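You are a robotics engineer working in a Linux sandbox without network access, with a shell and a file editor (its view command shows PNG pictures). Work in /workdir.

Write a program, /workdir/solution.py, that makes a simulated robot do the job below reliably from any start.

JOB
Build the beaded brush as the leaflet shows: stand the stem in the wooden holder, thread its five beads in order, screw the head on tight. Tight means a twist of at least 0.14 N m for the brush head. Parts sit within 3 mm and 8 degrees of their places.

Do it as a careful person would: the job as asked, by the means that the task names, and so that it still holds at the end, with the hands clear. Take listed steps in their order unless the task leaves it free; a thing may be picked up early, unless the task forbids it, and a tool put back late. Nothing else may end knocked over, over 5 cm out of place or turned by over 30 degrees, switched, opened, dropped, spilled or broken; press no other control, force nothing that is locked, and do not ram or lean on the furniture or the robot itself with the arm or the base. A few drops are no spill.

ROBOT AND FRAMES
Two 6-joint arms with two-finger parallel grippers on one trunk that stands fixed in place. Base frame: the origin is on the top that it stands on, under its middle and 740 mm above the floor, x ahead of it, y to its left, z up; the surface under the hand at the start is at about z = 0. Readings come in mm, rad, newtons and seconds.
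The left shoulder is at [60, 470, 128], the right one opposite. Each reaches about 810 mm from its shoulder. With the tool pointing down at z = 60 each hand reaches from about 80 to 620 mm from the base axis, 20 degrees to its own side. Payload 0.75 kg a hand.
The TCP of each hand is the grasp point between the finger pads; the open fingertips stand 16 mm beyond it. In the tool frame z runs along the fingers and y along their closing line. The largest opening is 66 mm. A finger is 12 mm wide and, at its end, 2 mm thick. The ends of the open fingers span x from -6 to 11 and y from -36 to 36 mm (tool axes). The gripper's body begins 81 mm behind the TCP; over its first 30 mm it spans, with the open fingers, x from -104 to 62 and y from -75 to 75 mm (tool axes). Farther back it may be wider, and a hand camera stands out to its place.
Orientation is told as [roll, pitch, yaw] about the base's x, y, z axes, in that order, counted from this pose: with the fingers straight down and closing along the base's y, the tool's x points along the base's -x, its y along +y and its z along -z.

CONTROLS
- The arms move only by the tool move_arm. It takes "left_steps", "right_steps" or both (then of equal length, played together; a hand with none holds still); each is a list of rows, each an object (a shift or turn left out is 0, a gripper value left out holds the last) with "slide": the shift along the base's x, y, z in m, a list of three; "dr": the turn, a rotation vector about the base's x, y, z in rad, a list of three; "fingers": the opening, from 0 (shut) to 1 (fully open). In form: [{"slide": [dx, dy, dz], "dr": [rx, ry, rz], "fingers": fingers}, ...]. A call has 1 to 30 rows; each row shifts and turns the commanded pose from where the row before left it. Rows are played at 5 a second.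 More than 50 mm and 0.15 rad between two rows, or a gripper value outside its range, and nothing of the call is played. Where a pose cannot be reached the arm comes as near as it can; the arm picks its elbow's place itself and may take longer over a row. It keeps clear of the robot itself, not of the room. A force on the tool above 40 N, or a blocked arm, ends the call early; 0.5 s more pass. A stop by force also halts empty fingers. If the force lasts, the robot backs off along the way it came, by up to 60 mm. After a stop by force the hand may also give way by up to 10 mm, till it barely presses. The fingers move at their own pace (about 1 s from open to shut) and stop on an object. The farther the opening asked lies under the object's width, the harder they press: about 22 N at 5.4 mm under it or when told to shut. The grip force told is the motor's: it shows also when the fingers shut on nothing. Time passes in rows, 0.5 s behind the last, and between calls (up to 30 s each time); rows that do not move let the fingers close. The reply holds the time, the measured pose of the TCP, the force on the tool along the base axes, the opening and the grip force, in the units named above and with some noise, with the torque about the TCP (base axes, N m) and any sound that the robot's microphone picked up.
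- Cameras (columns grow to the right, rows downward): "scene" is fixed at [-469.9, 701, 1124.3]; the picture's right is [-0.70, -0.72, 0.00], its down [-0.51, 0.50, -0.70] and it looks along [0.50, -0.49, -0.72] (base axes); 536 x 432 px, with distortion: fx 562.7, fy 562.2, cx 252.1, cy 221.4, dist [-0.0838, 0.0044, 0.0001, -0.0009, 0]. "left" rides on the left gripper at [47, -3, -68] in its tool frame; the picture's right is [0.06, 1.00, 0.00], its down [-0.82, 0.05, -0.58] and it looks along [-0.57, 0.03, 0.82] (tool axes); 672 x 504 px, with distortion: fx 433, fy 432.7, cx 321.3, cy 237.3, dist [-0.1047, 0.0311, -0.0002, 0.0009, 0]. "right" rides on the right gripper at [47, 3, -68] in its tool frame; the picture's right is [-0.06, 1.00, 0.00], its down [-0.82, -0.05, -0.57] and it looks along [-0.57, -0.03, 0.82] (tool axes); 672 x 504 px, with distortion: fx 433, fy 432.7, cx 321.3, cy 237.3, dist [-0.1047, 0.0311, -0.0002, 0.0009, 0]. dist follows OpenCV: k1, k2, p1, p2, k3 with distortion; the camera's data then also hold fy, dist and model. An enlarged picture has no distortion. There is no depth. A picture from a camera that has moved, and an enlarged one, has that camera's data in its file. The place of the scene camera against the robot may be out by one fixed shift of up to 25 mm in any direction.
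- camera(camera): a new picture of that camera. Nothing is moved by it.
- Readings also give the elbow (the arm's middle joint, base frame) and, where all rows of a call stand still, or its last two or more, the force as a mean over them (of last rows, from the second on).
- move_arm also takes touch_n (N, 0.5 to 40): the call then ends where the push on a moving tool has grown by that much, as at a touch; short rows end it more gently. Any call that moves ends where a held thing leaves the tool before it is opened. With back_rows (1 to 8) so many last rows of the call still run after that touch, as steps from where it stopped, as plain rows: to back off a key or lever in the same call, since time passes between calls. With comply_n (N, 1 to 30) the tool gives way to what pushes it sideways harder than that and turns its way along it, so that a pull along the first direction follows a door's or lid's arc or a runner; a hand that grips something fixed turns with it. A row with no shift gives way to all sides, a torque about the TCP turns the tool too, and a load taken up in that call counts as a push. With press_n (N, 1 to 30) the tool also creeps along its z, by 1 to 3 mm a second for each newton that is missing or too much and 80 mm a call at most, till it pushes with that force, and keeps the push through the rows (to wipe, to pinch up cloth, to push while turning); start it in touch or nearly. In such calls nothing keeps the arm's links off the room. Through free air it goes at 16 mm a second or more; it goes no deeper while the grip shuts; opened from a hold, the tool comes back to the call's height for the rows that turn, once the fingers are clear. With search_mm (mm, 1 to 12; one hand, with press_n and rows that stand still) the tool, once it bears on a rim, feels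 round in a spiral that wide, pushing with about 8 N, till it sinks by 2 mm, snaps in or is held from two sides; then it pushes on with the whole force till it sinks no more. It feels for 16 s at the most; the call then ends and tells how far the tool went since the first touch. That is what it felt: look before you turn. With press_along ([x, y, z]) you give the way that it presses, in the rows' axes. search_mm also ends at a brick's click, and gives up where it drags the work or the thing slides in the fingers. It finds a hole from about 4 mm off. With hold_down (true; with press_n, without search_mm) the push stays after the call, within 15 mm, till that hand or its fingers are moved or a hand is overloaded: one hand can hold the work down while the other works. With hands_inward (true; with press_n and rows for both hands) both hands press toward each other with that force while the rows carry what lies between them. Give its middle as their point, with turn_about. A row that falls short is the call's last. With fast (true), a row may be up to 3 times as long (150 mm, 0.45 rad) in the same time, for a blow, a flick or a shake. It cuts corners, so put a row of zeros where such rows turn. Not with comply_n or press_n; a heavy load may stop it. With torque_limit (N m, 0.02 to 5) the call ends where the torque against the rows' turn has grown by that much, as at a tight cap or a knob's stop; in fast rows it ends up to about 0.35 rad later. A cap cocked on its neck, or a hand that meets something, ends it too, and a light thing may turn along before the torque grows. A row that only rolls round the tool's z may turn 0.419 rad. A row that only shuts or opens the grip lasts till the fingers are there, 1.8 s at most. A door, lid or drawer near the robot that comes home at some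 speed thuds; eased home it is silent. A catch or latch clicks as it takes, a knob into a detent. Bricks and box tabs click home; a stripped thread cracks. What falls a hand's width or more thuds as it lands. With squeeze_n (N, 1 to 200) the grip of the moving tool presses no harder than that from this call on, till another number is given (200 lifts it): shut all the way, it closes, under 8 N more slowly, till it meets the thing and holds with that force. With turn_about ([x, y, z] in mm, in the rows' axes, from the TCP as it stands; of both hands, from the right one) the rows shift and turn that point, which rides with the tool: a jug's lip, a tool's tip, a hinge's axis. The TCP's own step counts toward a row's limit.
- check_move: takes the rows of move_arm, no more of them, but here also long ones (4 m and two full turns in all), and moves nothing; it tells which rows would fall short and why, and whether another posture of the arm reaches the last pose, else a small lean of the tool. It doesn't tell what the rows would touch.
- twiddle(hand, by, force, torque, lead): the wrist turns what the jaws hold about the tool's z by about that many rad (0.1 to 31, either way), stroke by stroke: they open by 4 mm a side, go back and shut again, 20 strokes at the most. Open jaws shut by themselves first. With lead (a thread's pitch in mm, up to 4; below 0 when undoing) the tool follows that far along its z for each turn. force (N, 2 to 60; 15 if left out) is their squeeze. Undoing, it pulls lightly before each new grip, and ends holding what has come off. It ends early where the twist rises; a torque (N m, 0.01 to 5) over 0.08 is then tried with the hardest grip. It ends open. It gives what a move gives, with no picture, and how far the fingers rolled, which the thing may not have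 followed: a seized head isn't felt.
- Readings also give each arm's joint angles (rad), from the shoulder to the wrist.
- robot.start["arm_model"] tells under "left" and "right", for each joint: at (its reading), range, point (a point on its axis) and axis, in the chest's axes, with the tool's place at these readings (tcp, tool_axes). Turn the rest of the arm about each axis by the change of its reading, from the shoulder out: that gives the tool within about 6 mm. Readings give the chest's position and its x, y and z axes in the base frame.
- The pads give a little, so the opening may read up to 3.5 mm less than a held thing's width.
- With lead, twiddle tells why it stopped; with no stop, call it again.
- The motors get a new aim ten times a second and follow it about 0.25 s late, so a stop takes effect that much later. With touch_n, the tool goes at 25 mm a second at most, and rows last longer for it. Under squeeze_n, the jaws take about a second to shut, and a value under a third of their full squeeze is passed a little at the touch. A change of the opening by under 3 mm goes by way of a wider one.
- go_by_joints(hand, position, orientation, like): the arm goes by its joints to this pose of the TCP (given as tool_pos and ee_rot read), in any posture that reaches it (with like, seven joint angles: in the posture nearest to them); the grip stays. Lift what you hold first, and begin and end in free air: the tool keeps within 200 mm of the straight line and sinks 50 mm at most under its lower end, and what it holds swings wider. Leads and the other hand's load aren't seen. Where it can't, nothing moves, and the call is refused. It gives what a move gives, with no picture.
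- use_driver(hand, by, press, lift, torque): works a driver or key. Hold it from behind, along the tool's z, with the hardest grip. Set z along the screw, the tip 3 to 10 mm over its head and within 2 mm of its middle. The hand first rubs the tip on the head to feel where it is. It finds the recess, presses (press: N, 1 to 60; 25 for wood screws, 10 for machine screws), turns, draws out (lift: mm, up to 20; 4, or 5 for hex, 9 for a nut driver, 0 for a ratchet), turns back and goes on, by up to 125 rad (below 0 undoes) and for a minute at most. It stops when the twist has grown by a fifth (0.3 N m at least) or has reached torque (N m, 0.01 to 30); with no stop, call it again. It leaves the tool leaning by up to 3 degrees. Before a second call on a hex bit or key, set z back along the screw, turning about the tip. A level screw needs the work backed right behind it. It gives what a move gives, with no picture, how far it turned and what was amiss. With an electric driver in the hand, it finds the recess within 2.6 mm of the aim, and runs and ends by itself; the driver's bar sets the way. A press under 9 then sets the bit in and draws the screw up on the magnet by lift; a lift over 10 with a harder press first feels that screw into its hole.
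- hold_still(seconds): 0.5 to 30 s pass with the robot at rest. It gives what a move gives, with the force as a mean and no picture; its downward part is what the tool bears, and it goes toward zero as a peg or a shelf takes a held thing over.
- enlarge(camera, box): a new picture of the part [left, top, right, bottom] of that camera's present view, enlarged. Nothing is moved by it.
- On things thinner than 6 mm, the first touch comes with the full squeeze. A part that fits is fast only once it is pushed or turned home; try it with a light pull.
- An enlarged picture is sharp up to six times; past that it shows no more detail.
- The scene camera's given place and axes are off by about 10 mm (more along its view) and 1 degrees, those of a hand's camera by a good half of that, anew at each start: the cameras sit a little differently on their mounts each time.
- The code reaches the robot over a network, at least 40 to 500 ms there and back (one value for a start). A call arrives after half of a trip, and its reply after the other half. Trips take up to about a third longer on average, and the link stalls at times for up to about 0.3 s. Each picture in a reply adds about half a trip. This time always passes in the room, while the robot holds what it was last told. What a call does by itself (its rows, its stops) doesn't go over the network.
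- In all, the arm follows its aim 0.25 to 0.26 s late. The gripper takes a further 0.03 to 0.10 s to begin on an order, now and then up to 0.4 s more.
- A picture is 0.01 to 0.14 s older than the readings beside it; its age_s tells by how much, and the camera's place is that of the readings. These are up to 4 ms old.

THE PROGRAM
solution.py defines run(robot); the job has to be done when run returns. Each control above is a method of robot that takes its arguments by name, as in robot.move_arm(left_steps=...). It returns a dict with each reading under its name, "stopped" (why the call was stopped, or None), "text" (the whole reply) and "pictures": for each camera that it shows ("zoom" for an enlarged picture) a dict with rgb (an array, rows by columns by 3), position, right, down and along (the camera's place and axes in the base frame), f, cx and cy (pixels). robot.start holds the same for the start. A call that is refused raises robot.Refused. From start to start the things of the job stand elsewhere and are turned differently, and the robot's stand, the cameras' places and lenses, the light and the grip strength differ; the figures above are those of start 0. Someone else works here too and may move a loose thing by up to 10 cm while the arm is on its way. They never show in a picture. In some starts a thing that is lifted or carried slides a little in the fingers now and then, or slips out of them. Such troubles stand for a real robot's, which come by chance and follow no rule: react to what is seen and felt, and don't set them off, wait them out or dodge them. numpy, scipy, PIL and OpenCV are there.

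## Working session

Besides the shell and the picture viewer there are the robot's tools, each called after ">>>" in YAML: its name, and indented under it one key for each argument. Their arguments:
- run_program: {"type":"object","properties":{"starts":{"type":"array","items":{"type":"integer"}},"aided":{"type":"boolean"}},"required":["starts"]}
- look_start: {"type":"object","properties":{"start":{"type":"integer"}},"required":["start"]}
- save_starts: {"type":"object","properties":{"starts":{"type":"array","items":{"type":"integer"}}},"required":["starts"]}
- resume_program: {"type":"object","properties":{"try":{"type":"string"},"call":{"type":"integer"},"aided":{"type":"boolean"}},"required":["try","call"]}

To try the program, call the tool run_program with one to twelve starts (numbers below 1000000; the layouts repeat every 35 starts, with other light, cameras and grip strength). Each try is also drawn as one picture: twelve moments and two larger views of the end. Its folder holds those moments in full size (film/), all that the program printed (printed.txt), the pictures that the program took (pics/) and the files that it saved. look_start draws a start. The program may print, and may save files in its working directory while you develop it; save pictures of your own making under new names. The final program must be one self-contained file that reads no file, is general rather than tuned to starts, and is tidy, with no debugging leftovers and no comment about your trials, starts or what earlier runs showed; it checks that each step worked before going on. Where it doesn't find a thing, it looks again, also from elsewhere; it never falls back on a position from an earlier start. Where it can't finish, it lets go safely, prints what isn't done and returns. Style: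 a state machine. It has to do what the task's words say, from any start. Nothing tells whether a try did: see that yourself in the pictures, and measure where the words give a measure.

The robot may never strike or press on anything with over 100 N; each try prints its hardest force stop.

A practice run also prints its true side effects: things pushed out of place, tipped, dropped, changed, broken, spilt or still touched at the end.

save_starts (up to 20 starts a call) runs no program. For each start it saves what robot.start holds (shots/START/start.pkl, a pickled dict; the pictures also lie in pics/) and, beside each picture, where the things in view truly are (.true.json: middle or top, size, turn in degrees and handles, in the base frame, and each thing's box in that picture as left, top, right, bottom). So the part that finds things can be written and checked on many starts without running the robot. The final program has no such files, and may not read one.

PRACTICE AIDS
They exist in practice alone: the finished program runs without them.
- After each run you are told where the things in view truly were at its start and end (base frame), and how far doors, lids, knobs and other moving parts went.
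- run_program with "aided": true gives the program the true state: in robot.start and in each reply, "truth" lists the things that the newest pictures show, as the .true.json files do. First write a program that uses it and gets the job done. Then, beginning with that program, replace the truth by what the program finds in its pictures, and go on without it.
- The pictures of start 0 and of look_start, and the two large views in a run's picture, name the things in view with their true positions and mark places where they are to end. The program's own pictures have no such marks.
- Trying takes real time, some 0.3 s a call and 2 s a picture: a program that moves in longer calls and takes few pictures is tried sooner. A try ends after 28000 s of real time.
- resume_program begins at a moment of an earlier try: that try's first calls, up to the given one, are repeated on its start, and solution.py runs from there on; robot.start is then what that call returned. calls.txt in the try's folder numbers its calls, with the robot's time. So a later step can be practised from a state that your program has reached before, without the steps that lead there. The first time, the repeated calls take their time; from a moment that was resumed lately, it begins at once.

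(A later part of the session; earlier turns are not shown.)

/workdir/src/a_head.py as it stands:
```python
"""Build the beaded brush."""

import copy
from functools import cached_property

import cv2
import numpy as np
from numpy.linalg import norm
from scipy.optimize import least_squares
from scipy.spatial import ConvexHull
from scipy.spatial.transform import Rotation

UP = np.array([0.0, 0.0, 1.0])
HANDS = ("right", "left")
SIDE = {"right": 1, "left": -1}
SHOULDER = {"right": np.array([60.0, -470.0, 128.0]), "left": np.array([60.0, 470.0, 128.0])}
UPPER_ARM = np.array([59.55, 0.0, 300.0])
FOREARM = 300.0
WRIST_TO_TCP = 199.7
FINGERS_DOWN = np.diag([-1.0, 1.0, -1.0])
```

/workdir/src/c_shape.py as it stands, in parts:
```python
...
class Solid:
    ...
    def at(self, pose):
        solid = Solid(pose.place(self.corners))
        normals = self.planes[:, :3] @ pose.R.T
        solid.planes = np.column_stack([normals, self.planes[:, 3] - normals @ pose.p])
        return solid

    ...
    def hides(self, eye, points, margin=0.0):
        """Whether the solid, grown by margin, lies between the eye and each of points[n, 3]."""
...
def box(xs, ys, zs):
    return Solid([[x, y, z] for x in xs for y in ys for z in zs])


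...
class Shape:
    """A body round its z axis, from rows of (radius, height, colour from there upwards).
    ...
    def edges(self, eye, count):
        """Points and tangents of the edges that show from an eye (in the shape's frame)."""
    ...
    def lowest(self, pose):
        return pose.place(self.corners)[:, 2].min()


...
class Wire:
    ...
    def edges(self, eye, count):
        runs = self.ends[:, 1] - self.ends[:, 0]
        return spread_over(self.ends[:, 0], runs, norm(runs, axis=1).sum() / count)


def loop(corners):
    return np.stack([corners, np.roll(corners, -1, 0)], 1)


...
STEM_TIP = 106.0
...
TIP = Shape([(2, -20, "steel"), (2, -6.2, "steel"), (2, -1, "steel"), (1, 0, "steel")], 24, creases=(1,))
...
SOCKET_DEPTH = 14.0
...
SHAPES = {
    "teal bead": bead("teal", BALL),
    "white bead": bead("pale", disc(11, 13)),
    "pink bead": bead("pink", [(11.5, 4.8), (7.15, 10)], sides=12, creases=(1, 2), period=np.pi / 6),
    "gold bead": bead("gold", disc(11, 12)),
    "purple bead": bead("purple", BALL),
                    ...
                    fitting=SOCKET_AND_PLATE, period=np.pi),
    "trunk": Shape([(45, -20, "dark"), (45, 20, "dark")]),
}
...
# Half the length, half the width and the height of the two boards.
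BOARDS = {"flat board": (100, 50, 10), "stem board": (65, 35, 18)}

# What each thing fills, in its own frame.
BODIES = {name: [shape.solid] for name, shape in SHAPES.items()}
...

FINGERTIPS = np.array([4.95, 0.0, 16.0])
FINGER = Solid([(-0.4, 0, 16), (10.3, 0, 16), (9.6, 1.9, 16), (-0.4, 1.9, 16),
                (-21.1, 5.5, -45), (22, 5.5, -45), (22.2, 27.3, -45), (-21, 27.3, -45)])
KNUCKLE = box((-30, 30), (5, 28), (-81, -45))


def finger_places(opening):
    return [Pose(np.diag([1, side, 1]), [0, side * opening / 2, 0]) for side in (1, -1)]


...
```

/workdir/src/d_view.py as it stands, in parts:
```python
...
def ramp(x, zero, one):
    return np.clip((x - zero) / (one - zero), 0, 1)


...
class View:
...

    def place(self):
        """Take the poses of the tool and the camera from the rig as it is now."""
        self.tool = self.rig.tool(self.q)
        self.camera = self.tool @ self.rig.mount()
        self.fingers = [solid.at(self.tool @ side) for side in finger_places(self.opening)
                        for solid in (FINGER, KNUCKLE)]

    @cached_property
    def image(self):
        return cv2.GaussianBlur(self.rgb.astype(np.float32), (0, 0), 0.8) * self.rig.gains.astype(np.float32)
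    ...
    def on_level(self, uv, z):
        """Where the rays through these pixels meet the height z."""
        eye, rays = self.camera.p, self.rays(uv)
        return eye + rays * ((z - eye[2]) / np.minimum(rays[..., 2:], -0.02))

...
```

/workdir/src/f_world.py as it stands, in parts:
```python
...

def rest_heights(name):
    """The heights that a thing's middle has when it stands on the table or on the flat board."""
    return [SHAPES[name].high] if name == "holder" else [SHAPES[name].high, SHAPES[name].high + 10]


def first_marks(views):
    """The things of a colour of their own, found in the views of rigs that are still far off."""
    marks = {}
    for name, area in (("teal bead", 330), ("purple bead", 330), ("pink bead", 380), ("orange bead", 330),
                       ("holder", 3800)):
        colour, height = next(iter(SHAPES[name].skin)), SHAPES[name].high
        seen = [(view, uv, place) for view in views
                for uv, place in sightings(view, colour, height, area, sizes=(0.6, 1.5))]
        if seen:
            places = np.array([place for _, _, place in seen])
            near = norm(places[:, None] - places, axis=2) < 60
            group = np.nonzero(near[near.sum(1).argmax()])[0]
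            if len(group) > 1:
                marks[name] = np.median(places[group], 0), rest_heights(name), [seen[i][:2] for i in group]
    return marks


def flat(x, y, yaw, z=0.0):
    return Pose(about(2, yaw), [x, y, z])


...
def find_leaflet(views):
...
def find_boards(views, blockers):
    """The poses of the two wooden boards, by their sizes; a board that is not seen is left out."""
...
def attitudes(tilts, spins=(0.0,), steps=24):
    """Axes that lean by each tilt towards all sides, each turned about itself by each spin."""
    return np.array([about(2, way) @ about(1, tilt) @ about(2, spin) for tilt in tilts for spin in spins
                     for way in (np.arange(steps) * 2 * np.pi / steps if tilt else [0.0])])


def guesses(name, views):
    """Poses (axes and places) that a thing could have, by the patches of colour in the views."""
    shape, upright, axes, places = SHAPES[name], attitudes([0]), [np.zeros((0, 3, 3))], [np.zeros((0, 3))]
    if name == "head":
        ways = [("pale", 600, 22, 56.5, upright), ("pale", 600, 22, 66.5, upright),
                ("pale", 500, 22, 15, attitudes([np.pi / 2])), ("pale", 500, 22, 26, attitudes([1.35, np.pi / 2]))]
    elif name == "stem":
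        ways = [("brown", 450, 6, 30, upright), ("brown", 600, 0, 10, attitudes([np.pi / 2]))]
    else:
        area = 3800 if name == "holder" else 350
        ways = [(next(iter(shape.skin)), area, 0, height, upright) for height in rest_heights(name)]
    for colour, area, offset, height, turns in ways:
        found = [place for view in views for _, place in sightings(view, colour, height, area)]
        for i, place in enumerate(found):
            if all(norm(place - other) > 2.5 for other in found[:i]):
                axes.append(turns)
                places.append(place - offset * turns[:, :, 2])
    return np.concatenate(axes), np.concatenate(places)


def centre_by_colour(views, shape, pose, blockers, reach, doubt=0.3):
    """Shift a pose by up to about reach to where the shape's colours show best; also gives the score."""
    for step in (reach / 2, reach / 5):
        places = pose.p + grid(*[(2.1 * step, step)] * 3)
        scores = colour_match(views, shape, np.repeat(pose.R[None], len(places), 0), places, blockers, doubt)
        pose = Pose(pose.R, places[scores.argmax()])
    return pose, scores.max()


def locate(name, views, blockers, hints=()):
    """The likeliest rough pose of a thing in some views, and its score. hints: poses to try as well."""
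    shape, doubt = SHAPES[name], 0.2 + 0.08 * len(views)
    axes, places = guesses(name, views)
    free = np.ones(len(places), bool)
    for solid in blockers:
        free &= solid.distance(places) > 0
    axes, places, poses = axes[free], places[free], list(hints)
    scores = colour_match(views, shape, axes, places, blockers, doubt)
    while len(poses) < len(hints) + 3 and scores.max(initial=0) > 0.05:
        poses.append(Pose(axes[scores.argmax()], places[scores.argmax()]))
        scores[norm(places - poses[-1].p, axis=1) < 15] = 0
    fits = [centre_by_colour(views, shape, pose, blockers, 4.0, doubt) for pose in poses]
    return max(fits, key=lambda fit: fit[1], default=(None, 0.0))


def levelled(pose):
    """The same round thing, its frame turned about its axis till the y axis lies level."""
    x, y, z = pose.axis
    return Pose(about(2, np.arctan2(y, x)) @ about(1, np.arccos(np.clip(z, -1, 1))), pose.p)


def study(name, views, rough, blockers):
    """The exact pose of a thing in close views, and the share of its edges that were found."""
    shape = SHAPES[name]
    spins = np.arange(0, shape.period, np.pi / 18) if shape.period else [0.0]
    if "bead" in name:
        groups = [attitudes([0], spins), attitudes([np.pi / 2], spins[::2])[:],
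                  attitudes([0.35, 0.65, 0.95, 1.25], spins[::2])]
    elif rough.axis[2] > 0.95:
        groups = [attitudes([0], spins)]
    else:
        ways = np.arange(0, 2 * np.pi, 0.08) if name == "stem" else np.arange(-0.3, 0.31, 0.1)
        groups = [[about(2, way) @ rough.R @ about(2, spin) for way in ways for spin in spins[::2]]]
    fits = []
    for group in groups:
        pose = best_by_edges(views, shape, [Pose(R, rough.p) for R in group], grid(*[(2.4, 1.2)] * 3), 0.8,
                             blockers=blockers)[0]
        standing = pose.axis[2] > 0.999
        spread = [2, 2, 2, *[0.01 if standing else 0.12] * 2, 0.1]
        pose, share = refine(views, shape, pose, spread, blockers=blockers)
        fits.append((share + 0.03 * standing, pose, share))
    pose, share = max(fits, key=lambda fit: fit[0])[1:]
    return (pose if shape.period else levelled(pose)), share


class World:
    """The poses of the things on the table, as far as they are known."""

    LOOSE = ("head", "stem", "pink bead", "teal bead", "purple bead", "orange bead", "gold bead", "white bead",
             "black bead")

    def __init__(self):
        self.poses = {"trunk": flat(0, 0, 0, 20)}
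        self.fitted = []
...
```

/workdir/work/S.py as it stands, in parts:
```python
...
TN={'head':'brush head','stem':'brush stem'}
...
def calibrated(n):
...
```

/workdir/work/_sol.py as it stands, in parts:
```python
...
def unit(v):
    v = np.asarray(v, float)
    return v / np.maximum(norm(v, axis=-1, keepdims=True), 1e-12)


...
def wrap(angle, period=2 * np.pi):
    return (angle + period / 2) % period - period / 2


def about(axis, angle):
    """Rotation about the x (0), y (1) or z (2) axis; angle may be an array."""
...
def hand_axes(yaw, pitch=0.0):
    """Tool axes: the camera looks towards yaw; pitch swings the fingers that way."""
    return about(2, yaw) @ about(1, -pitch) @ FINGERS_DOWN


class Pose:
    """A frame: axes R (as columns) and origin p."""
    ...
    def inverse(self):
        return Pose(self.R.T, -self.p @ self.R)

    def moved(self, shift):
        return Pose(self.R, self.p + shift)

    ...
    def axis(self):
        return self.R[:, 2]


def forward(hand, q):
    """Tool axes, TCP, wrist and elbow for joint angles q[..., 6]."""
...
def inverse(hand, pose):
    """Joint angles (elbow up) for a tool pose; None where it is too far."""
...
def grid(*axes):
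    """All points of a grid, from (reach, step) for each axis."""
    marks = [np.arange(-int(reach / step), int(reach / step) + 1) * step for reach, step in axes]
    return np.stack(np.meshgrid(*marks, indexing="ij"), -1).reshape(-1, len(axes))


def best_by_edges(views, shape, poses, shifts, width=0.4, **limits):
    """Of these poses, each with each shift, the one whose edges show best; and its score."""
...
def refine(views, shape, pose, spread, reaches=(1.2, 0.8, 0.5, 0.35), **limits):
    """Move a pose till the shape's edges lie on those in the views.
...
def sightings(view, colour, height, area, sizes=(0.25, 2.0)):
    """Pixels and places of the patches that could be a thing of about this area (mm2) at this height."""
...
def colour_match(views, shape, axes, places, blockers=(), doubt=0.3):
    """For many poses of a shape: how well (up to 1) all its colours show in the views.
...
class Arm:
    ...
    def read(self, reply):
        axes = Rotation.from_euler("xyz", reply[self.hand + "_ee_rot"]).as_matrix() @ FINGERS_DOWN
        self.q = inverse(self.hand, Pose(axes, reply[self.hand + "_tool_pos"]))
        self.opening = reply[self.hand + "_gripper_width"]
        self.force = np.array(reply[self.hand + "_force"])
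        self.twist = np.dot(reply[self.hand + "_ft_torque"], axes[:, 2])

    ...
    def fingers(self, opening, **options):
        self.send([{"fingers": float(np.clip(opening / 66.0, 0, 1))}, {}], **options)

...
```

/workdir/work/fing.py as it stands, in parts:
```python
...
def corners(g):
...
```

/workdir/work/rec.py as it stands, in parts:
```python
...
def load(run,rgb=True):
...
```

```bash
cd /workdir; python3 - <<'EOF'
p='/workdir/src/c_shape.py'; s=open(p).read()
s=s.replace('Shape([(45, -20, "dark"), (45, 20, "dark")])','Shape([(50, -20, "dark"), (50, 20, "dark")])')
open(p,'w').write(s)

p='/workdir/src/d_view.py'; s=open(p).read()
s=s.replace('''    def place(self):
        """Take the poses of the tool and the camera from the rig as it is now."""
        self.tool = self.rig.tool(self.q)
''','''    def place(self, tool=None):
        """Take the poses of the tool and the camera from the rig as it is now, or from a given tool."""
        self.tool = tool or self.rig.tool(self.q)
''')
s=s.replace('''                        for solid in (FINGER, KNUCKLE)]

''','''                        for solid in (FINGER, KNUCKLE)]
        return self

''')
open(p,'w').write(s)

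p='/workdir/src/f_world.py'; s=open(p).read()
a=s.index('def rest_heights'); b=s.index('def first_marks')
s=s[:a]+s[b:]
s=s.replace("np.median(places[group], 0), rest_heights(name), [seen[i][:2] for i in group]","np.median(places[group], 0), (height, height + 10), [seen[i][:2] for i in group]")
a=s.index('def guesses'); b=s.index('def centre_by_colour')
s=s[:a]+'''def ways_to_rest(name):
    """How a thing may rest: the colour and area of a patch on it, how far along its axis that patch
    lies from its middle, how high it is, and the thing's possible axes."""
    upright, lying = attitudes([0]), attitudes([np.pi / 2])
    if name == "head":
        return [("pale", 600, 22, 56.5, upright), ("pale", 500, 22, 15, lying),
                ("pale", 500, 22, 25, attitudes([1.35]))]
    if name == "stem":
        return [("brown", 450, 6, 24, upright), ("brown", 600, 0, 10, lying)]
    return [(next(iter(SHAPES[name].skin)), 3800 if name == "holder" else 350, 0, SHAPES[name].high, upright)]


'''+s[b:]
a=s.index('def locate'); b=s.index('def levelled')
s=s[:a]+s[b:]
s=s.replace("attitudes([np.pi / 2], spins[::2])[:],","attitudes([np.pi / 2], spins[::2]),")
a=s.index('class World')
s=s[:a]+'''def sharpen(name, views, pose, blockers, reach):
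    """Measure the pose of a thing anew, which is known to within reach. Also gives its share of edges."""
    shape, tilt = SHAPES[name], 0.01 if pose.axis[2] > 0.998 else 0.08
    pose = best_by_edges(views, shape, [pose], grid(*[(reach, 1.0)] * 3), 0.7, blockers=blockers)[0]
    return refine(views, shape, pose, [2, 2, 2, tilt, tilt, 0.08], blockers=blockers)


def find_load(name, views, hold):
    """The pose of a held part in the tool's frame, which may have slid; and its share of edges."""
    shape = SHAPES[name]
    swings = [Pose(about(1, angle), PAD - about(1, angle) @ PAD) @ hold for angle in np.arange(-0.6, 0.61, 0.06)]
    slid = best_by_edges(views, shape, swings, grid((8, 0.8), (0, 1), (8, 0.8)), 0.5)[0]
    fits = [refine(views, shape, pose, [2, 0.5, 2, 0.06, 0.1, 0.06]) for pose in (hold, slid)]
    return fits[0] if fits[0][1] > fits[1][1] - 0.03 else fits[1]


def find_tip(views, place, shown):
    """Where the rod ends, near a place, and its share of edges. So many mm of the rod show."""
    limits = {"above": place[2] - min(shown, 15)}
    pose = best_by_edges(views, TIP, [flat(*place[:2], 0, place[2])], grid((8, 0.5), (8, 0.5), (4, 0.8)), 0.35,
                         **limits)[0]
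    limits["above"] += pose.p[2] - place[2]
    pose, share = refine(views, TIP, pose, [1, 1, 1, 0.01, 0.01, 0], (0.6, 0.4, 0.3), **limits)
    return pose.p, share


class World:
    """The poses of the things on the table, as far as they are known."""

    LOOSE = ("head", "stem", "pink bead", "teal bead", "purple bead", "orange bead", "gold bead", "white bead",
             "black bead")

    def __init__(self):
        self.poses = {}

    def solids(self, without=()):
        things = [(name, pose) for name, pose in self.poses.items() if name not in without]
        things += [("arm", flat(*SHOULDER[hand][:2], 0)) for hand in HANDS]
        return [solid.at(pose) for name, pose in things for solid in BODIES[name]]

    def blockers(self, without=()):
        """The larger solids, which may hide a thing from a camera."""
        return [solid.at(pose.moved(-2 * UP)) for name, pose in self.poses.items() if name not in without
                for solid in BODIES[name][:3 if name == "trunk" else 1]]

    def level(self, place):
        """The height of what a loose thing would stand on at a place."""
        for name in ("holder", *BOARDS):
            if name in self.poses:
                body = BODIES[name][0].at(self.poses[name])
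                if body.distance(np.array([[*place[:2], body.middle[2]]]))[0] < 0:
                    return body.corners[:, 2].max()
        return 0.0

    def put(self, name, pose):
        """Note a pose, set down on what the thing rests on."""
        levels = [0.0] if name == "holder" else [0.0, self.level(pose.p)] + [HOLE_FLOOR] * (name == "stem")
        self.poses[name] = pose.moved(min(np.array(levels) - SHAPES[name].lowest(pose), key=abs) * UP)

    def guesses(self, name, views):
        """Poses (axes and places) that a thing could have, by the patches of colour in the views."""
        axes, places = [np.zeros((0, 3, 3))], [np.zeros((0, 3))]
        for colour, area, offset, height, turns in ways_to_rest(name):
            found = []
            for view in views:
                for pixel, place in sightings(view, colour, height, area):
                    place = view.on_level(pixel, height + self.level(view.on_level(pixel, height + 10)))
                    if all(norm(place - other) > 2.5 for other in found):
                        found.append(place)
                        axes.append(turns)
                        places.append(place - offset * turns[:, :, 2])
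        return np.concatenate(axes), np.concatenate(places)

    def locate(self, name, views):
        """The likeliest rough pose of a thing in some views, or None."""
        shape, blockers, doubt = SHAPES[name], self.blockers([name]), 0.2 + 0.08 * len(views)
        poses = [self.poses[name]] if name in self.poses else []
        if name == "stem" and "stem board" in self.poses:
            poses += [self.poses["stem board"] @ flat(x, 0, 0, HOLE_FLOOR - shape.low) for x in (-30, 30)]
        axes, places = self.guesses(name, views)
        free = np.all([solid.distance(places) > 0 for solid in blockers], 0)
        axes, places = axes[free], places[free]
        scores = colour_match(views, shape, axes, places, blockers, doubt)
        for _ in range(3):
            if scores.max(initial=0) > 0.05:
                poses.append(Pose(axes[scores.argmax()], places[scores.argmax()]))
                scores[norm(places - poses[-1].p, axis=1) < 15] = 0
        fits = [centre_by_colour(views, shape, pose, blockers, 4.0, doubt) for pose in poses]
        pose, score = max(fits, key=lambda fit: fit[1], default=(None, 0.0))
        return pose if score > 0.2 else None

    def take_stock(self, views, fitted):
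        """Find all things but the fitted parts in the views of a survey."""
        loose = [name for name in self.LOOSE if name not in fitted]
        for name in loose + list(BOARDS):
            self.poses.pop(name, None)
        self.poses["trunk"] = refine(views, SHAPES["trunk"], flat(0, 0, 0, 20), [4, 4, 0, 0, 0, 0], (5, 3, 2))[0]
        leaflet = find_leaflet(views)
        if leaflet:
            self.poses["leaflet"] = leaflet
        self.poses.update(find_boards(views, self.blockers()))
        for name in ["holder"] * ("holder" not in self.poses) + loose:
            pose = self.locate(name, views)
            if pose:
                self.put(name, pose)
'''
open(p,'w').write(s)
p='/workdir/src/c_shape.py'; s=open(p).read()
s=s.replace('''"stem board": (65, 35, 18)}
''','''"stem board": (65, 35, 18)}
HOLE_FLOOR = 6.0
''')
s=s.replace('''FINGERTIPS = np.array([4.95, 0.0, 16.0])
''','''# The gripper, in the tool's frame. A part is held at PAD.
PAD = np.array([4.0, 0.0, 10.0])
FINGERTIPS = np.array([4.95, 0.0, 16.0])
''')
s=s.replace('''KNUCKLE = box((-30, 30), (5, 28), (-81, -45))
''','''KNUCKLE = box((-30, 30), (5, 28), (-81, -45))
HOUSING = [box((-24, 24), (-75, 75), (-112, -81)), box((-35, 30), (-35, 35), (-230, -112)),
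           box((-112, -35), (-30, 30), (-150, -100)), box((24, 66), (-12, 12), (-95, -66))]
''')
open(p,'w').write(s)
EOF
cat > src/g_plan.py <<'EOF'
# --------------------------------------------------------------------------
# Planning
# --------------------------------------------------------------------------

JOINT_RANGES = np.array([(-2.9, 2.9), (-1.7, 1.15), (0.5, 3.0), (-2.4, 2.4), (0.22, 2.12), (-2.95, 2.95)])
FLIP = Pose(about(0, np.pi), np.zeros(3))


def balls_in(solid, size=27.0):
    """Balls (x, y, z, radius) that cover a box."""
    low, high = solid.corners.min(0), solid.corners.max(0)
    counts = np.ceil((high - low) / size).astype(int)
    cell = (high - low) / counts
    return [(*(low + (np.array(index) + 0.5) * cell), norm(cell) / 2) for index in np.ndindex(*counts)]


def hand_balls(opening):
    """Balls that cover the gripper; those of the fingers shrink to points at their ends."""
    finger = balls_in(KNUCKLE)
    for back in (0, 4, 9, 15, 22, 30, 40, 50, 61):
        section = FINGER.corners[:4] + back / 61 * (FINGER.corners[4:] - FINGER.corners[:4])
        finger += [(*point, 0.07 * back) for point in (*section, *loop(section).mean(1))]
    finger = np.array(finger) + [0, opening / 2, 0, 0]
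    return np.vstack([finger, finger * [1, -1, 1, 1], *map(balls_in, HOUSING)])


def load_balls(name, hold):
    """Balls that cover a held part."""
    shape = SHAPES[name]
    balls = [(z, shape.radius + 2) for z in np.linspace(shape.low + 6, shape.high - 6, 5)]
    balls += [(z, 5) for z in np.arange(22, STEM_TIP, 7) if name == "stem"]
    return np.array([(*hold.place([0, 0, z]), radius) for z, radius in balls])


class Room:
    """The free space that an arm has among some solids, with its fingers at an opening and with a load."""

    MARGIN = 12.0

    def __init__(self, arm, solids, opening, load=np.zeros((0, 4))):
        self.arm, self.solids = arm, solids
        self.balls = np.vstack([hand_balls(opening), load])

    def gaps(self, q):
        """For joint angles q[n, 6]: the gaps to the table and to each solid, up to 30 mm."""
        errors = self.arm.rig.errors
        R, p, wrist, elbow = forward(self.arm.hand, np.array(q) + errors[:6])
        forearm = elbow[:, None] + np.linspace(0, 1, 9)[:, None] * (wrist - elbow)[:, None]
        points = np.concatenate([self.balls[:, :3] @ R.transpose(0, 2, 1) + p[:, None], forearm], 1) + errors[6:9]
        radii = np.r_[self.balls[:, 3], np.full(9, 48.0)]
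        gaps = np.full((len(points), 1 + len(self.solids)), 30.0)
        gaps[:, 0] = (points[..., 2] - radii).min(1).clip(max=30)
        low, high = (points - radii[:, None]).min(1) - 30, (points + radii[:, None]).max(1) + 30
        for i, solid in enumerate(self.solids, 1):
            near = np.all((low < solid.corners.max(0)) & (high > solid.corners.min(0)), 1)
            if near.any():
                distances = np.maximum(solid.distance(points[near].reshape(-1, 3)).reshape(near.sum(), -1),
                                       norm(points[near] - solid.middle, axis=2) - solid.size)
                gaps[near, i] = (distances - radii).min(1).clip(max=30)
        return gaps

    def joints(self, pose):
        """The joint angles for a pose, or None if they are out of range."""
        q = self.arm.rig.joints(pose)
        return q if q is not None and np.all((q > JOINT_RANGES[:, 0]) & (q < JOINT_RANGES[:, 1])) else None

    def cost(self, poses, least=0.8):
        """How awkward it is to go through some poses; infinite if that can't be done."""
        q = [self.joints(pose) for pose in poses]
        if any(each is None for each in q) or abs(np.diff(q, axis=0)).max(initial=0) > 1.2:
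            return np.inf
        q, gaps = np.array(q), self.gaps(q).min(0)
        if gaps.min() < least:
            return np.inf
        strain = (0.4 * q[:, 3] ** 2 + 0.05 * q[:, 5] ** 2 + 3 * ramp(q[:, 2], 1.1, 0.5) ** 2
                  + 3 * ramp(q[:, 4], 0.6, 0.22) ** 2 + 2 * ramp(q[:, 2], 2.6, 3.0) ** 2)
        return strain.max() + 8 * np.exp(-gaps[1:] / 4).sum()

    def route(self, goal):
        """Joint angles that lead from where the arm is to a pose without touching anything, or None."""
        ends = [self.arm.q, self.joints(goal)]
        if ends[1] is None:
            return None
        places, tight = forward(self.arm.hand, ends)[1], self.gaps(ends).min(1)
        nodes = ends + [q for end in ends for q in self.lifts(end) if q is not None]
        nodes += [q for end in (0, 1) for q in self.lifts(np.r_[ends[end][:3], ends[1 - end][3:]]) if q is not None]
        p = forward(self.arm.hand, nodes)[1]
        lengths = 40 + norm(p[:, None] - p, axis=2) + 60 * norm(np.array(nodes)[:, None] - nodes, axis=2)

        @cache
        def free(a, b):
            q = np.linspace(nodes[a], nodes[b], int(lengths[a, b] / 10) + 2)
            away = norm(forward(self.arm.hand, q)[1][:, None] - places, axis=2)
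            return np.all(self.gaps(q).min(1) >= (tight - 0.5 + 0.1 * away).min(1).clip(max=self.MARGIN))

        while True:
            before = shortest_path(np.where(np.isinf(lengths), 0, lengths), indices=0, return_predecessors=True)[1]
            if before[1] < 0:
                return None
            path = [1]
            while path[0]:
                path.insert(0, before[path[0]])
            blocked = next((step for step in zip(path, path[1:]) if not free(*step)), None)
            if not blocked:
                return [nodes[i] for i in path[1:]]
            lengths[blocked] = np.inf

    def lifts(self, q):
        """Postures above one: straight up, back along the fingers and towards the shoulder."""
        tool = self.arm.rig.tool(q)
        inward = unit((SHOULDER[self.arm.hand] - tool.p) * [1, 1, 0])
        shifts = [40 * UP, -50 * tool.axis, 100 * UP, 70 * UP + 80 * inward, 160 * UP + 40 * inward,
                  (250 - tool.p[2]) * UP + 120 * inward]
        return [self.joints(tool.moved(shift)) for shift in shifts]


def outlooks(world, arm, name):
    """Three tool poses from which the camera sees a thing well, from different sides; and their cost."""
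    point, room = world.poses[name].p, Room(arm, world.solids(), 66)
    blockers, mount, options = world.blockers([name]), arm.rig.mount(), []
    skin = world.poses[name].place(SHAPES[name].solid.corners)
    for yaw in np.arange(0, 2 * np.pi, np.pi / 12):
        for pitch, distance, extra in ((0.15, 0, 0), (0.4, 0, 0.5), (-0.15, 10, 1), (0.15, 50, 1.5), (0.5, 70, 2)):
            R = hand_axes(yaw, pitch)
            tool = Pose(R, point - R @ mount.axis * (50 + 1.5 * SHAPES[name].high + distance))
            cost = room.cost([tool], least=8) + extra
            if cost < np.inf:
                hidden = np.any([solid.hides((tool @ mount).p, skin) for solid in blockers], 0)
                options.append((cost + 8 * hidden.mean(), yaw, tool))
    chosen = []
    for _ in range(3 if options else 0):
        chosen.append(min(options, key=lambda option: option[0] + sum(
            6 * ramp(abs(wrap(option[1] - other[1])), 0.8, 0.0) for other in chosen)))
    chosen.sort(key=lambda option: wrap(option[1] - chosen[0][1]) if chosen else 0)
    return [tool for _, _, tool in chosen], sum(cost for cost, _, _ in chosen) if chosen else np.inf


class Seat:
    """Where a part belongs: its lower end goes in at mouth, and down from there by depth."""

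    def __init__(self, name, holder):
        self.name, self.holder = name, holder
        foot = SHAPES["holder"].high - SOCKET_DEPTH - SHAPES["stem"].low
        if name == "stem":
            self.mouth, self.depth = holder.p + SHAPES["holder"].high * UP, SOCKET_DEPTH
            self.spins = np.arctan2(holder.R[1, 0], holder.R[0, 0]) + np.arange(6) * np.pi / 3
        else:
            below = sum(SHAPES[other].high - SHAPES[other].low for other in ORDER[1:ORDER.index(name)])
            self.mouth, self.bare = holder.p + (foot + STEM_TIP) * UP, STEM_TIP - SHAPES["stem"].high - below
            self.depth = HEAD_DEPTH if name == "head" else self.bare
            self.spins = np.arange(24) * np.pi / 12

    def part(self, spin, height):
        """The part's pose with its lower end at some height over the mouth."""
        return Pose(about(2, spin), self.mouth + (height - SHAPES[self.name].low) * UP)

    def tool(self, hold, spin, height):
        return self.part(spin, height) @ hold.inverse()

    def outlooks(self, hold, spin):
        """Two tool poses from which the camera sees the mouth past the held part."""
        tool = self.tool(hold, spin, 22)
        ahead = unit(np.cross(tool.R[:, 1], UP))
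        return [tool.moved(side * 24 * np.cross(UP, ahead) - 18 * ahead) for side in (1, -1)]

    def best_spin(self, arm, solids, hold, opening):
        """The least cost of fitting the part as it is held, and the turn about the upright for that."""
        room, costs = Room(arm, solids, opening), []
        for spin in self.spins:
            seated = self.tool(hold, spin, -self.depth)
            costs.append(room.cost([*self.outlooks(hold, spin), self.tool(hold, spin, 12),
                                    self.tool(hold, spin, -self.depth / 2), seated, *backed_off(seated)], least=2))
        return min(costs), self.spins[np.argmin(costs)]


def backed_off(tool):
    """The poses on the way back from a grip, along the fingers."""
    return [tool.moved(-distance * tool.axis) for distance in (10, 25, 55)]


class Grip:
    """A way to take a part: the arm, the tool's pose, the fingers' opening and the part's pose in the hand."""

    def __init__(self, arm, tool, opening, part):
        self.arm, self.tool, self.opening = arm, tool, opening
        self.hold = tool.inverse() @ part


def grip_poses(name, pose):
    """Tool poses that grip a part where it lies, each with the fingers' slant to its axis and a cost."""
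    shape = SHAPES[name]
    point, slants = {"stem": (9.0, (0.5, 0.7, 0.9, 1.1)), "head": (5.0, (0.4, 0.2, 0.0, 0.6, 0.8, 1.0, 1.2))}.get(
        name, (0.0, (0.4, 0.6, 0.25, 0.8, 1.0, 1.15)))
    spins = np.arange(24) * np.pi / 12
    if shape.period:
        spins = np.arange(0, 2 * np.pi - 0.01, np.pi / 6 if pose.axis[2] < 0.5 else shape.period) + np.pi / 6
    for part in (pose, pose @ FLIP) if "bead" in name else (pose,):
        for rank, slant in enumerate(slants):
            for spin in spins:
                R = part.R @ hand_axes(spin, slant)
                tool = Pose(R, part.place([0, 0, point]) - R @ PAD)
                if tool.axis[2] < -0.55 and abs(R[2, 1]) < 0.45:
                    yield part, tool, slant, 0.5 * rank + 6 * abs(R[2, 1])


def grips(world, arms, name, fitted):
    """The ways to take a part, best first, each with whether it can then be fitted straight away."""
    pose, shape = world.poses[name], SHAPES[name]
    seat, others, options = Seat(name, world.poses["holder"]), world.solids([name]), []
    around_seat = world.solids([name, *fitted])
    for arm in arms:
        fitting = {}
        rooms = {2 * shape.radius + spare: Room(arm, others, 2 * shape.radius + spare) for spare in (18, 8)}
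        for part, tool, slant, cost in grip_poses(name, pose):
            for narrow, (opening, room) in enumerate(rooms.items()):
                tips = np.vstack([(tool @ side).place(FINGER.corners[:4]) for side in finger_places(opening)])
                rise = max(shape.lowest(pose) + 1.3 - tips[:, 2].min(), 0)
                grip = Grip(arm, tool.moved(rise * UP), opening, part)
                total = cost + narrow + room.cost([grip.tool, *backed_off(grip.tool), grip.tool.moved(35 * UP)])
                if rise < 4.5 and total < np.inf:
                    if slant not in fitting:
                        fitting[slant] = seat.best_spin(arm, around_seat, grip.hold, opening)[0]
                    options.append((total + min(fitting[slant], 30), grip, fitting[slant] < np.inf))
    return [option[1:] for option in sorted(options, key=lambda option: option[0])]


def free_spot(world, grip, name, rested):
    """A tool pose that sets a held part down on a free spot near the holder, resting as it did; or None."""
    others, room = world.solids([name]), Room(grip.arm, world.solids([name]), grip.opening)
    spots = [250, 0, 5] + grid((180, 20), (320, 20), (0, 1))
    clear = np.min([solid.distance(spots) for solid in others], 0)
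    merit = clear.clip(max=75 + 50 * (name == "stem")) - 0.1 * norm(spots - world.poses["holder"].p, axis=1)
    for spot in spots[np.argsort(-merit)[:60]]:
        place = np.r_[spot[:2], rested.p[2] - SHAPES[name].lowest(rested)]
        tools = [Pose(about(2, yaw) @ rested.R, place) @ grip.hold.inverse() for yaw in np.arange(12) * np.pi / 6]
        costs = [room.cost([tool.moved(UP), tool.moved(35 * UP), *backed_off(tool)], least=0.5) for tool in tools]
        if min(costs) < 6:
            return tools[np.argmin(costs)]
    return None


def roll_range(room, place):
    """The widest span of yaws (first, last; clockwise) through which the upright hand can roll at a place."""
    hand = room.arm.hand
    q = room.arm.rig.joints(Pose(hand_axes(0), place))
    if q is None:
        return None
    middle = SIDE[hand] * q[5]
    spans, span = [], []
    for yaw in middle + np.linspace(2.8, -2.8, 29):
        tool = Pose(hand_axes(yaw), place)
        span = span + [yaw] if room.cost([tool, tool.moved(SCREW_HOVER * UP)], least=6) < np.inf else []
        spans.append(span)
    span = max(spans, key=len)
    return (span[0], span[-1]) if len(span) > 4 else None
EOF
python3 - <<'EOF'
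p='/workdir/src/a_head.py'; s=open(p).read()
s=s.replace("from functools import cached_property","from functools import cache, cached_property")
s=s.replace("from scipy.spatial import ConvexHull","from scipy.sparse.csgraph import shortest_path\nfrom scipy.spatial import ConvexHull")
s=s.replace('''UP = np.array''','''# The parts in the leaflet's order.
ORDER = ("stem", "teal bead", "white bead", "pink bead", "gold bead", "purple bead", "head")
HEAD_DEPTH = 5.5        # mm that the head slides onto the rod before its thread takes
SCREW_HOVER = 40.0      # mm above its grip at which the hand is clear of the head
TIGHT = 0.14            # N m

UP = np.array''')
open(p,'w').write(s)
EOF
cd work; cat > t18.py <<'EOF'
from S import *
import multiprocessing as mp
class FA:
    def __init__(s,rig): s.rig=rig; s.hand=rig.hand; s.q=rig.joints(Pose(hand_axes(0),[220,-470*SIDE[rig.hand],290]))
def world(n):
    f='cache/w%d.pkl'%n
    if not os.path.exists(f):
        rigs,views,T,off,P=calibrated(n); W=World(); W.take_stock(views,[]); pickle.dump((rigs,{k:(p.R,p.p) for k,p in W.poses.items()},T,off),open(f,'wb'))
    rigs,ps,T,off=pickle.load(open(f,'rb')); W=World(); W.poses={k:Pose(*v) for k,v in ps.items()}
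    W.poses['holder']=Pose(about(2,np.pi/2),W.poses['holder'].p)
    return rigs,W,T,off
def one(n):
    rigs,W,T,off=world(n); arms=[FA(r) for r in rigs.values()]; t=time.time(); out='%2d '%n; fitted=[]
    err=[norm((W.poses[k].place([0,0,44*(k=='stem')])-off-T[TN.get(k,k)]['centre'])) if k in W.poses else 99 for k in W.LOOSE if TN.get(k,k) in T]
    out+='e%.0f(%s) '%(max(err),W.LOOSE[np.argmax(err)][:4])
    for name in ORDER:
        ol=[outlooks(W,a,name)[1] for a in arms]
        G=grips(W,arms,name,fitted)
        if not G: out+=' NONE'
        else:
            g,direct=G[0]; room=Room(g.arm,W.solids([name]),g.opening)
            gap=room.gaps([room.joints(p) for p in [g.tool,*backed_off(g.tool)]])[:,1:].min()
            r=Room(g.arm,W.solids(),g.opening).route(backed_off(g.tool)[-1])
            out+=' %s%s%.1f/%.0f%s%s'%(g.arm.hand[0],'' if direct else 'RELAY',np.arccos(-g.hold.axis[2]),gap,'' if r else 'NOROUTE','' if min(ol)<99 else 'NOLOOK')
        s=Seat(name,W.poses['holder']); W.poses[name]=s.part(np.pi/2,-s.depth); fitted.append(name)
    rr=[roll_range(Room(a,W.solids(['head']),44),W.poses['head'].p+17.5*UP) for a in arms]
    return out+' roll %s t%.0f'%([None if r is None else round(r[0]-r[1],1).item() for r in rr],time.time()-t)
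if __name__=='__main__':
    with mp.Pool(2) as p:
        for o in p.imap(one,[int(a) for a in sys.argv[1:]] or range(35)): print(o)
EOF
export OMP_NUM_THREADS=1 OPENBLAS_NUM_THREADS=1; time python3 t18.py
```

```text
 0 e6(gold)  r0.5/7 r0.4/12 l0.4/30 r0.4/30 NONE r0.4/30 r0.4/29 roll [5.6, None] t4
 1 e2(stem)  r0.5/7 r0.4/25 r0.4/19 l0.4/30 l0.4/24 l0.4/30 r0.4/30 roll [5.6, 5.6] t5
 2 e3(stem)  l0.5/7 r0.4/13 l0.4/30 l0.4/26 l0.4/30 l0.4/23 l0.4/25 roll [5.6, None] t4
 3 e4(stem)  r0.5/7 r0.4/24 r0.4/24 l0.4/10 r0.4/30 r0.4/30 r0.4/21 roll [5.6, None] t4
 4 e6(stem)  NONE l0.4/1 r0.4/27 r0.4/21 l0.4/28 r0.4/30 r0.4/30 roll [5.6, None] t4
 5 e3(stem)  r0.5/7 r0.4/15 r0.4/22 l0.4/23 l0.4/22 l0.4/19 r0.4/28 roll [5.6, None] t4
 6 e4(head)  r0.5/7 r0.4/30 l0.4/1 l0.6/28 l0.4/10 r0.6/22 r0.4/30 roll [5.6, None] t4
 7 e3(teal)  r0.5/7 l0.4/22 l0.4/26 l0.4/13 l0.4/30 r0.4/28 r0.4/30 roll [5.6, None] t5
 8 e8(stem)  NONE r0.4/11 r0.4/26 l0.4/30 l0.4/21 r0.4/30 r0.4/29 roll [5.6, None] t5
 9 e2(stem)  r0.5/7 r0.6/30 l0.6/14 r0.4/10 r0.4/28 r0.4/26 r0.4/30 roll [5.6, None] t4
10 e6(stem)  NONE r0.4/30 r0.4/20 r0.4/30 r0.4/21 r0.3/19 r0.4/30 roll [5.6, None] t4
11 e3(gold)  r0.5/7 l0.4/16 l0.4/18 l0.4/26 l0.4/17 l0.4/30 l0.4/22 roll [None, 5.6] t4
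12 e7(stem)  NONE r0.4/17 r0.4/29 l0.8/17 l0.4/27 r0.4/13 l0.4/26 roll [5.6, None] t4
13 e2(head)  r0.5/7 r0.4/19 r0.4/30 r0.4/30 l0.4/24 r0.4/20 r0.4/30 roll [5.6, None] t4
14 e3(blac)  r0.5/7 l0.4/25 l0.4/20 l0.4/27 r0.4/25 r0.4/1 l0.4/23 roll [5.6, None] t5
15 e4(stem)  r0.5/7 r0.4/20 l0.4/22 l0.4/18 r0.4/19 l0.4/22 r0.4/14 roll [5.6, None] t5
16 e3(stem)  r0.5/7 l0.4/27 r0.4/29 l0.4/30 r0.4/30 l0.4/30 r0.4/30 roll [5.6, None] t4
17 e3(blac)  r0.5/7 r0.4/30 r0.4/23 r0.6/5 r0.4/30 r0.6/24 r0.4/30 roll [5.6, None] t4
18 e6(head)  r0.5/7 l0.4/12 l0.4/24 l0.4/30 l0.4/29 r0.4/19 r0.4/30 roll [5.6, None] t4
19 e7(stem)  NONE r0.4/30 l0.6/15 l0.6/22 l0.4/19 l0.4/29 r0.4/30 roll [5.6, None] t4
20 e2(gold)  r0.5/7 r0.4/19 r0.4/22 r0.4/12 r0.4/13 r0.4/1 r0.4/30 roll [5.6, None] t4
21 e6(stem)  NONE r0.4/26 l0.4/17 l0.4/23 r0.4/20 l0.4/19 r0.4/30 roll [5.6, None] t5
22 e3(whit)  r0.5/7 l0.4/17 l0.4/24 l0.4/19 l0.6/20 l0.4/4 l0.4/30 roll [5.6, None] t4
23 e3(head)  r0.5/7 r0.4/30 r0.4/9 l0.4/4 l0.6/22 r0.4/17 r0.6/16 roll [5.6, None] t4
24 e3(stem)  r0.5/7 r0.4/30 r0.4/22 l0.4/13 l0.4/30 l0.4/30 l0.4/28 roll [5.6, 5.6] t4
25 e1(stem)  r0.5/7 l0.6/22 r0.4/22 r0.4/30 r0.4/30 r0.4/23 r0.4/22 roll [5.6, None] t4
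26 e2(pink)  r0.5/7 r0.4/30 r0.4/30 l0.6/22 r0.4/30 r0.4/16 r0.4/30 roll [5.6, None] t4
27 e2(blac)  r0.5/7 l0.4/28 l0.4/30 l0.4/27 r0.4/14 r0.4/20 r1.0/7 roll [5.6, None] t4
28 e3(head)  r0.5/7 l0.4/28 l0.4/20 r0.4/17 l0.4/28 r0.4/16 r1.0/30 roll [5.6, None] t4
29 e4(head)  l0.5/7 r0.4/19 l0.4/30 l0.4/24 r0.4/15 l0.4/29 r0.4/30 roll [5.6, 5.6] t5
30 e2(gold)  r0.5/7 l0.4/15 r0.4/26 l0.4/30 r0.4/15 r0.6/23 NONE roll [5.6, None] t4
31 e6(oran)  r0.5/7 r0.4/15 r0.4/15 r0.4/27 r0.4/30 r0.4/30 r0.4/29 roll [5.6, None] t4
32 e2(blac)  r0.5/7 r0.4/10 r0.4/26 r0.4/30 r0.4/30 r0.4/15 r0.4/24 roll [5.6, None] t4
33 e2(blac)  r0.5/7 l0.4/29 r0.4/27 l0.4/30 l0.4/30 r0.4/18 NONE roll [5.6, None] t3
34 e2(head)  r0.5/7 l0.4/24 l0.4/30 r0.4/12 l0.4/27 l0.4/30 r0.4/30 roll [5.6, None] t4
real	2m47.136s
user	5m20.227s
sys	0m3.178s
```

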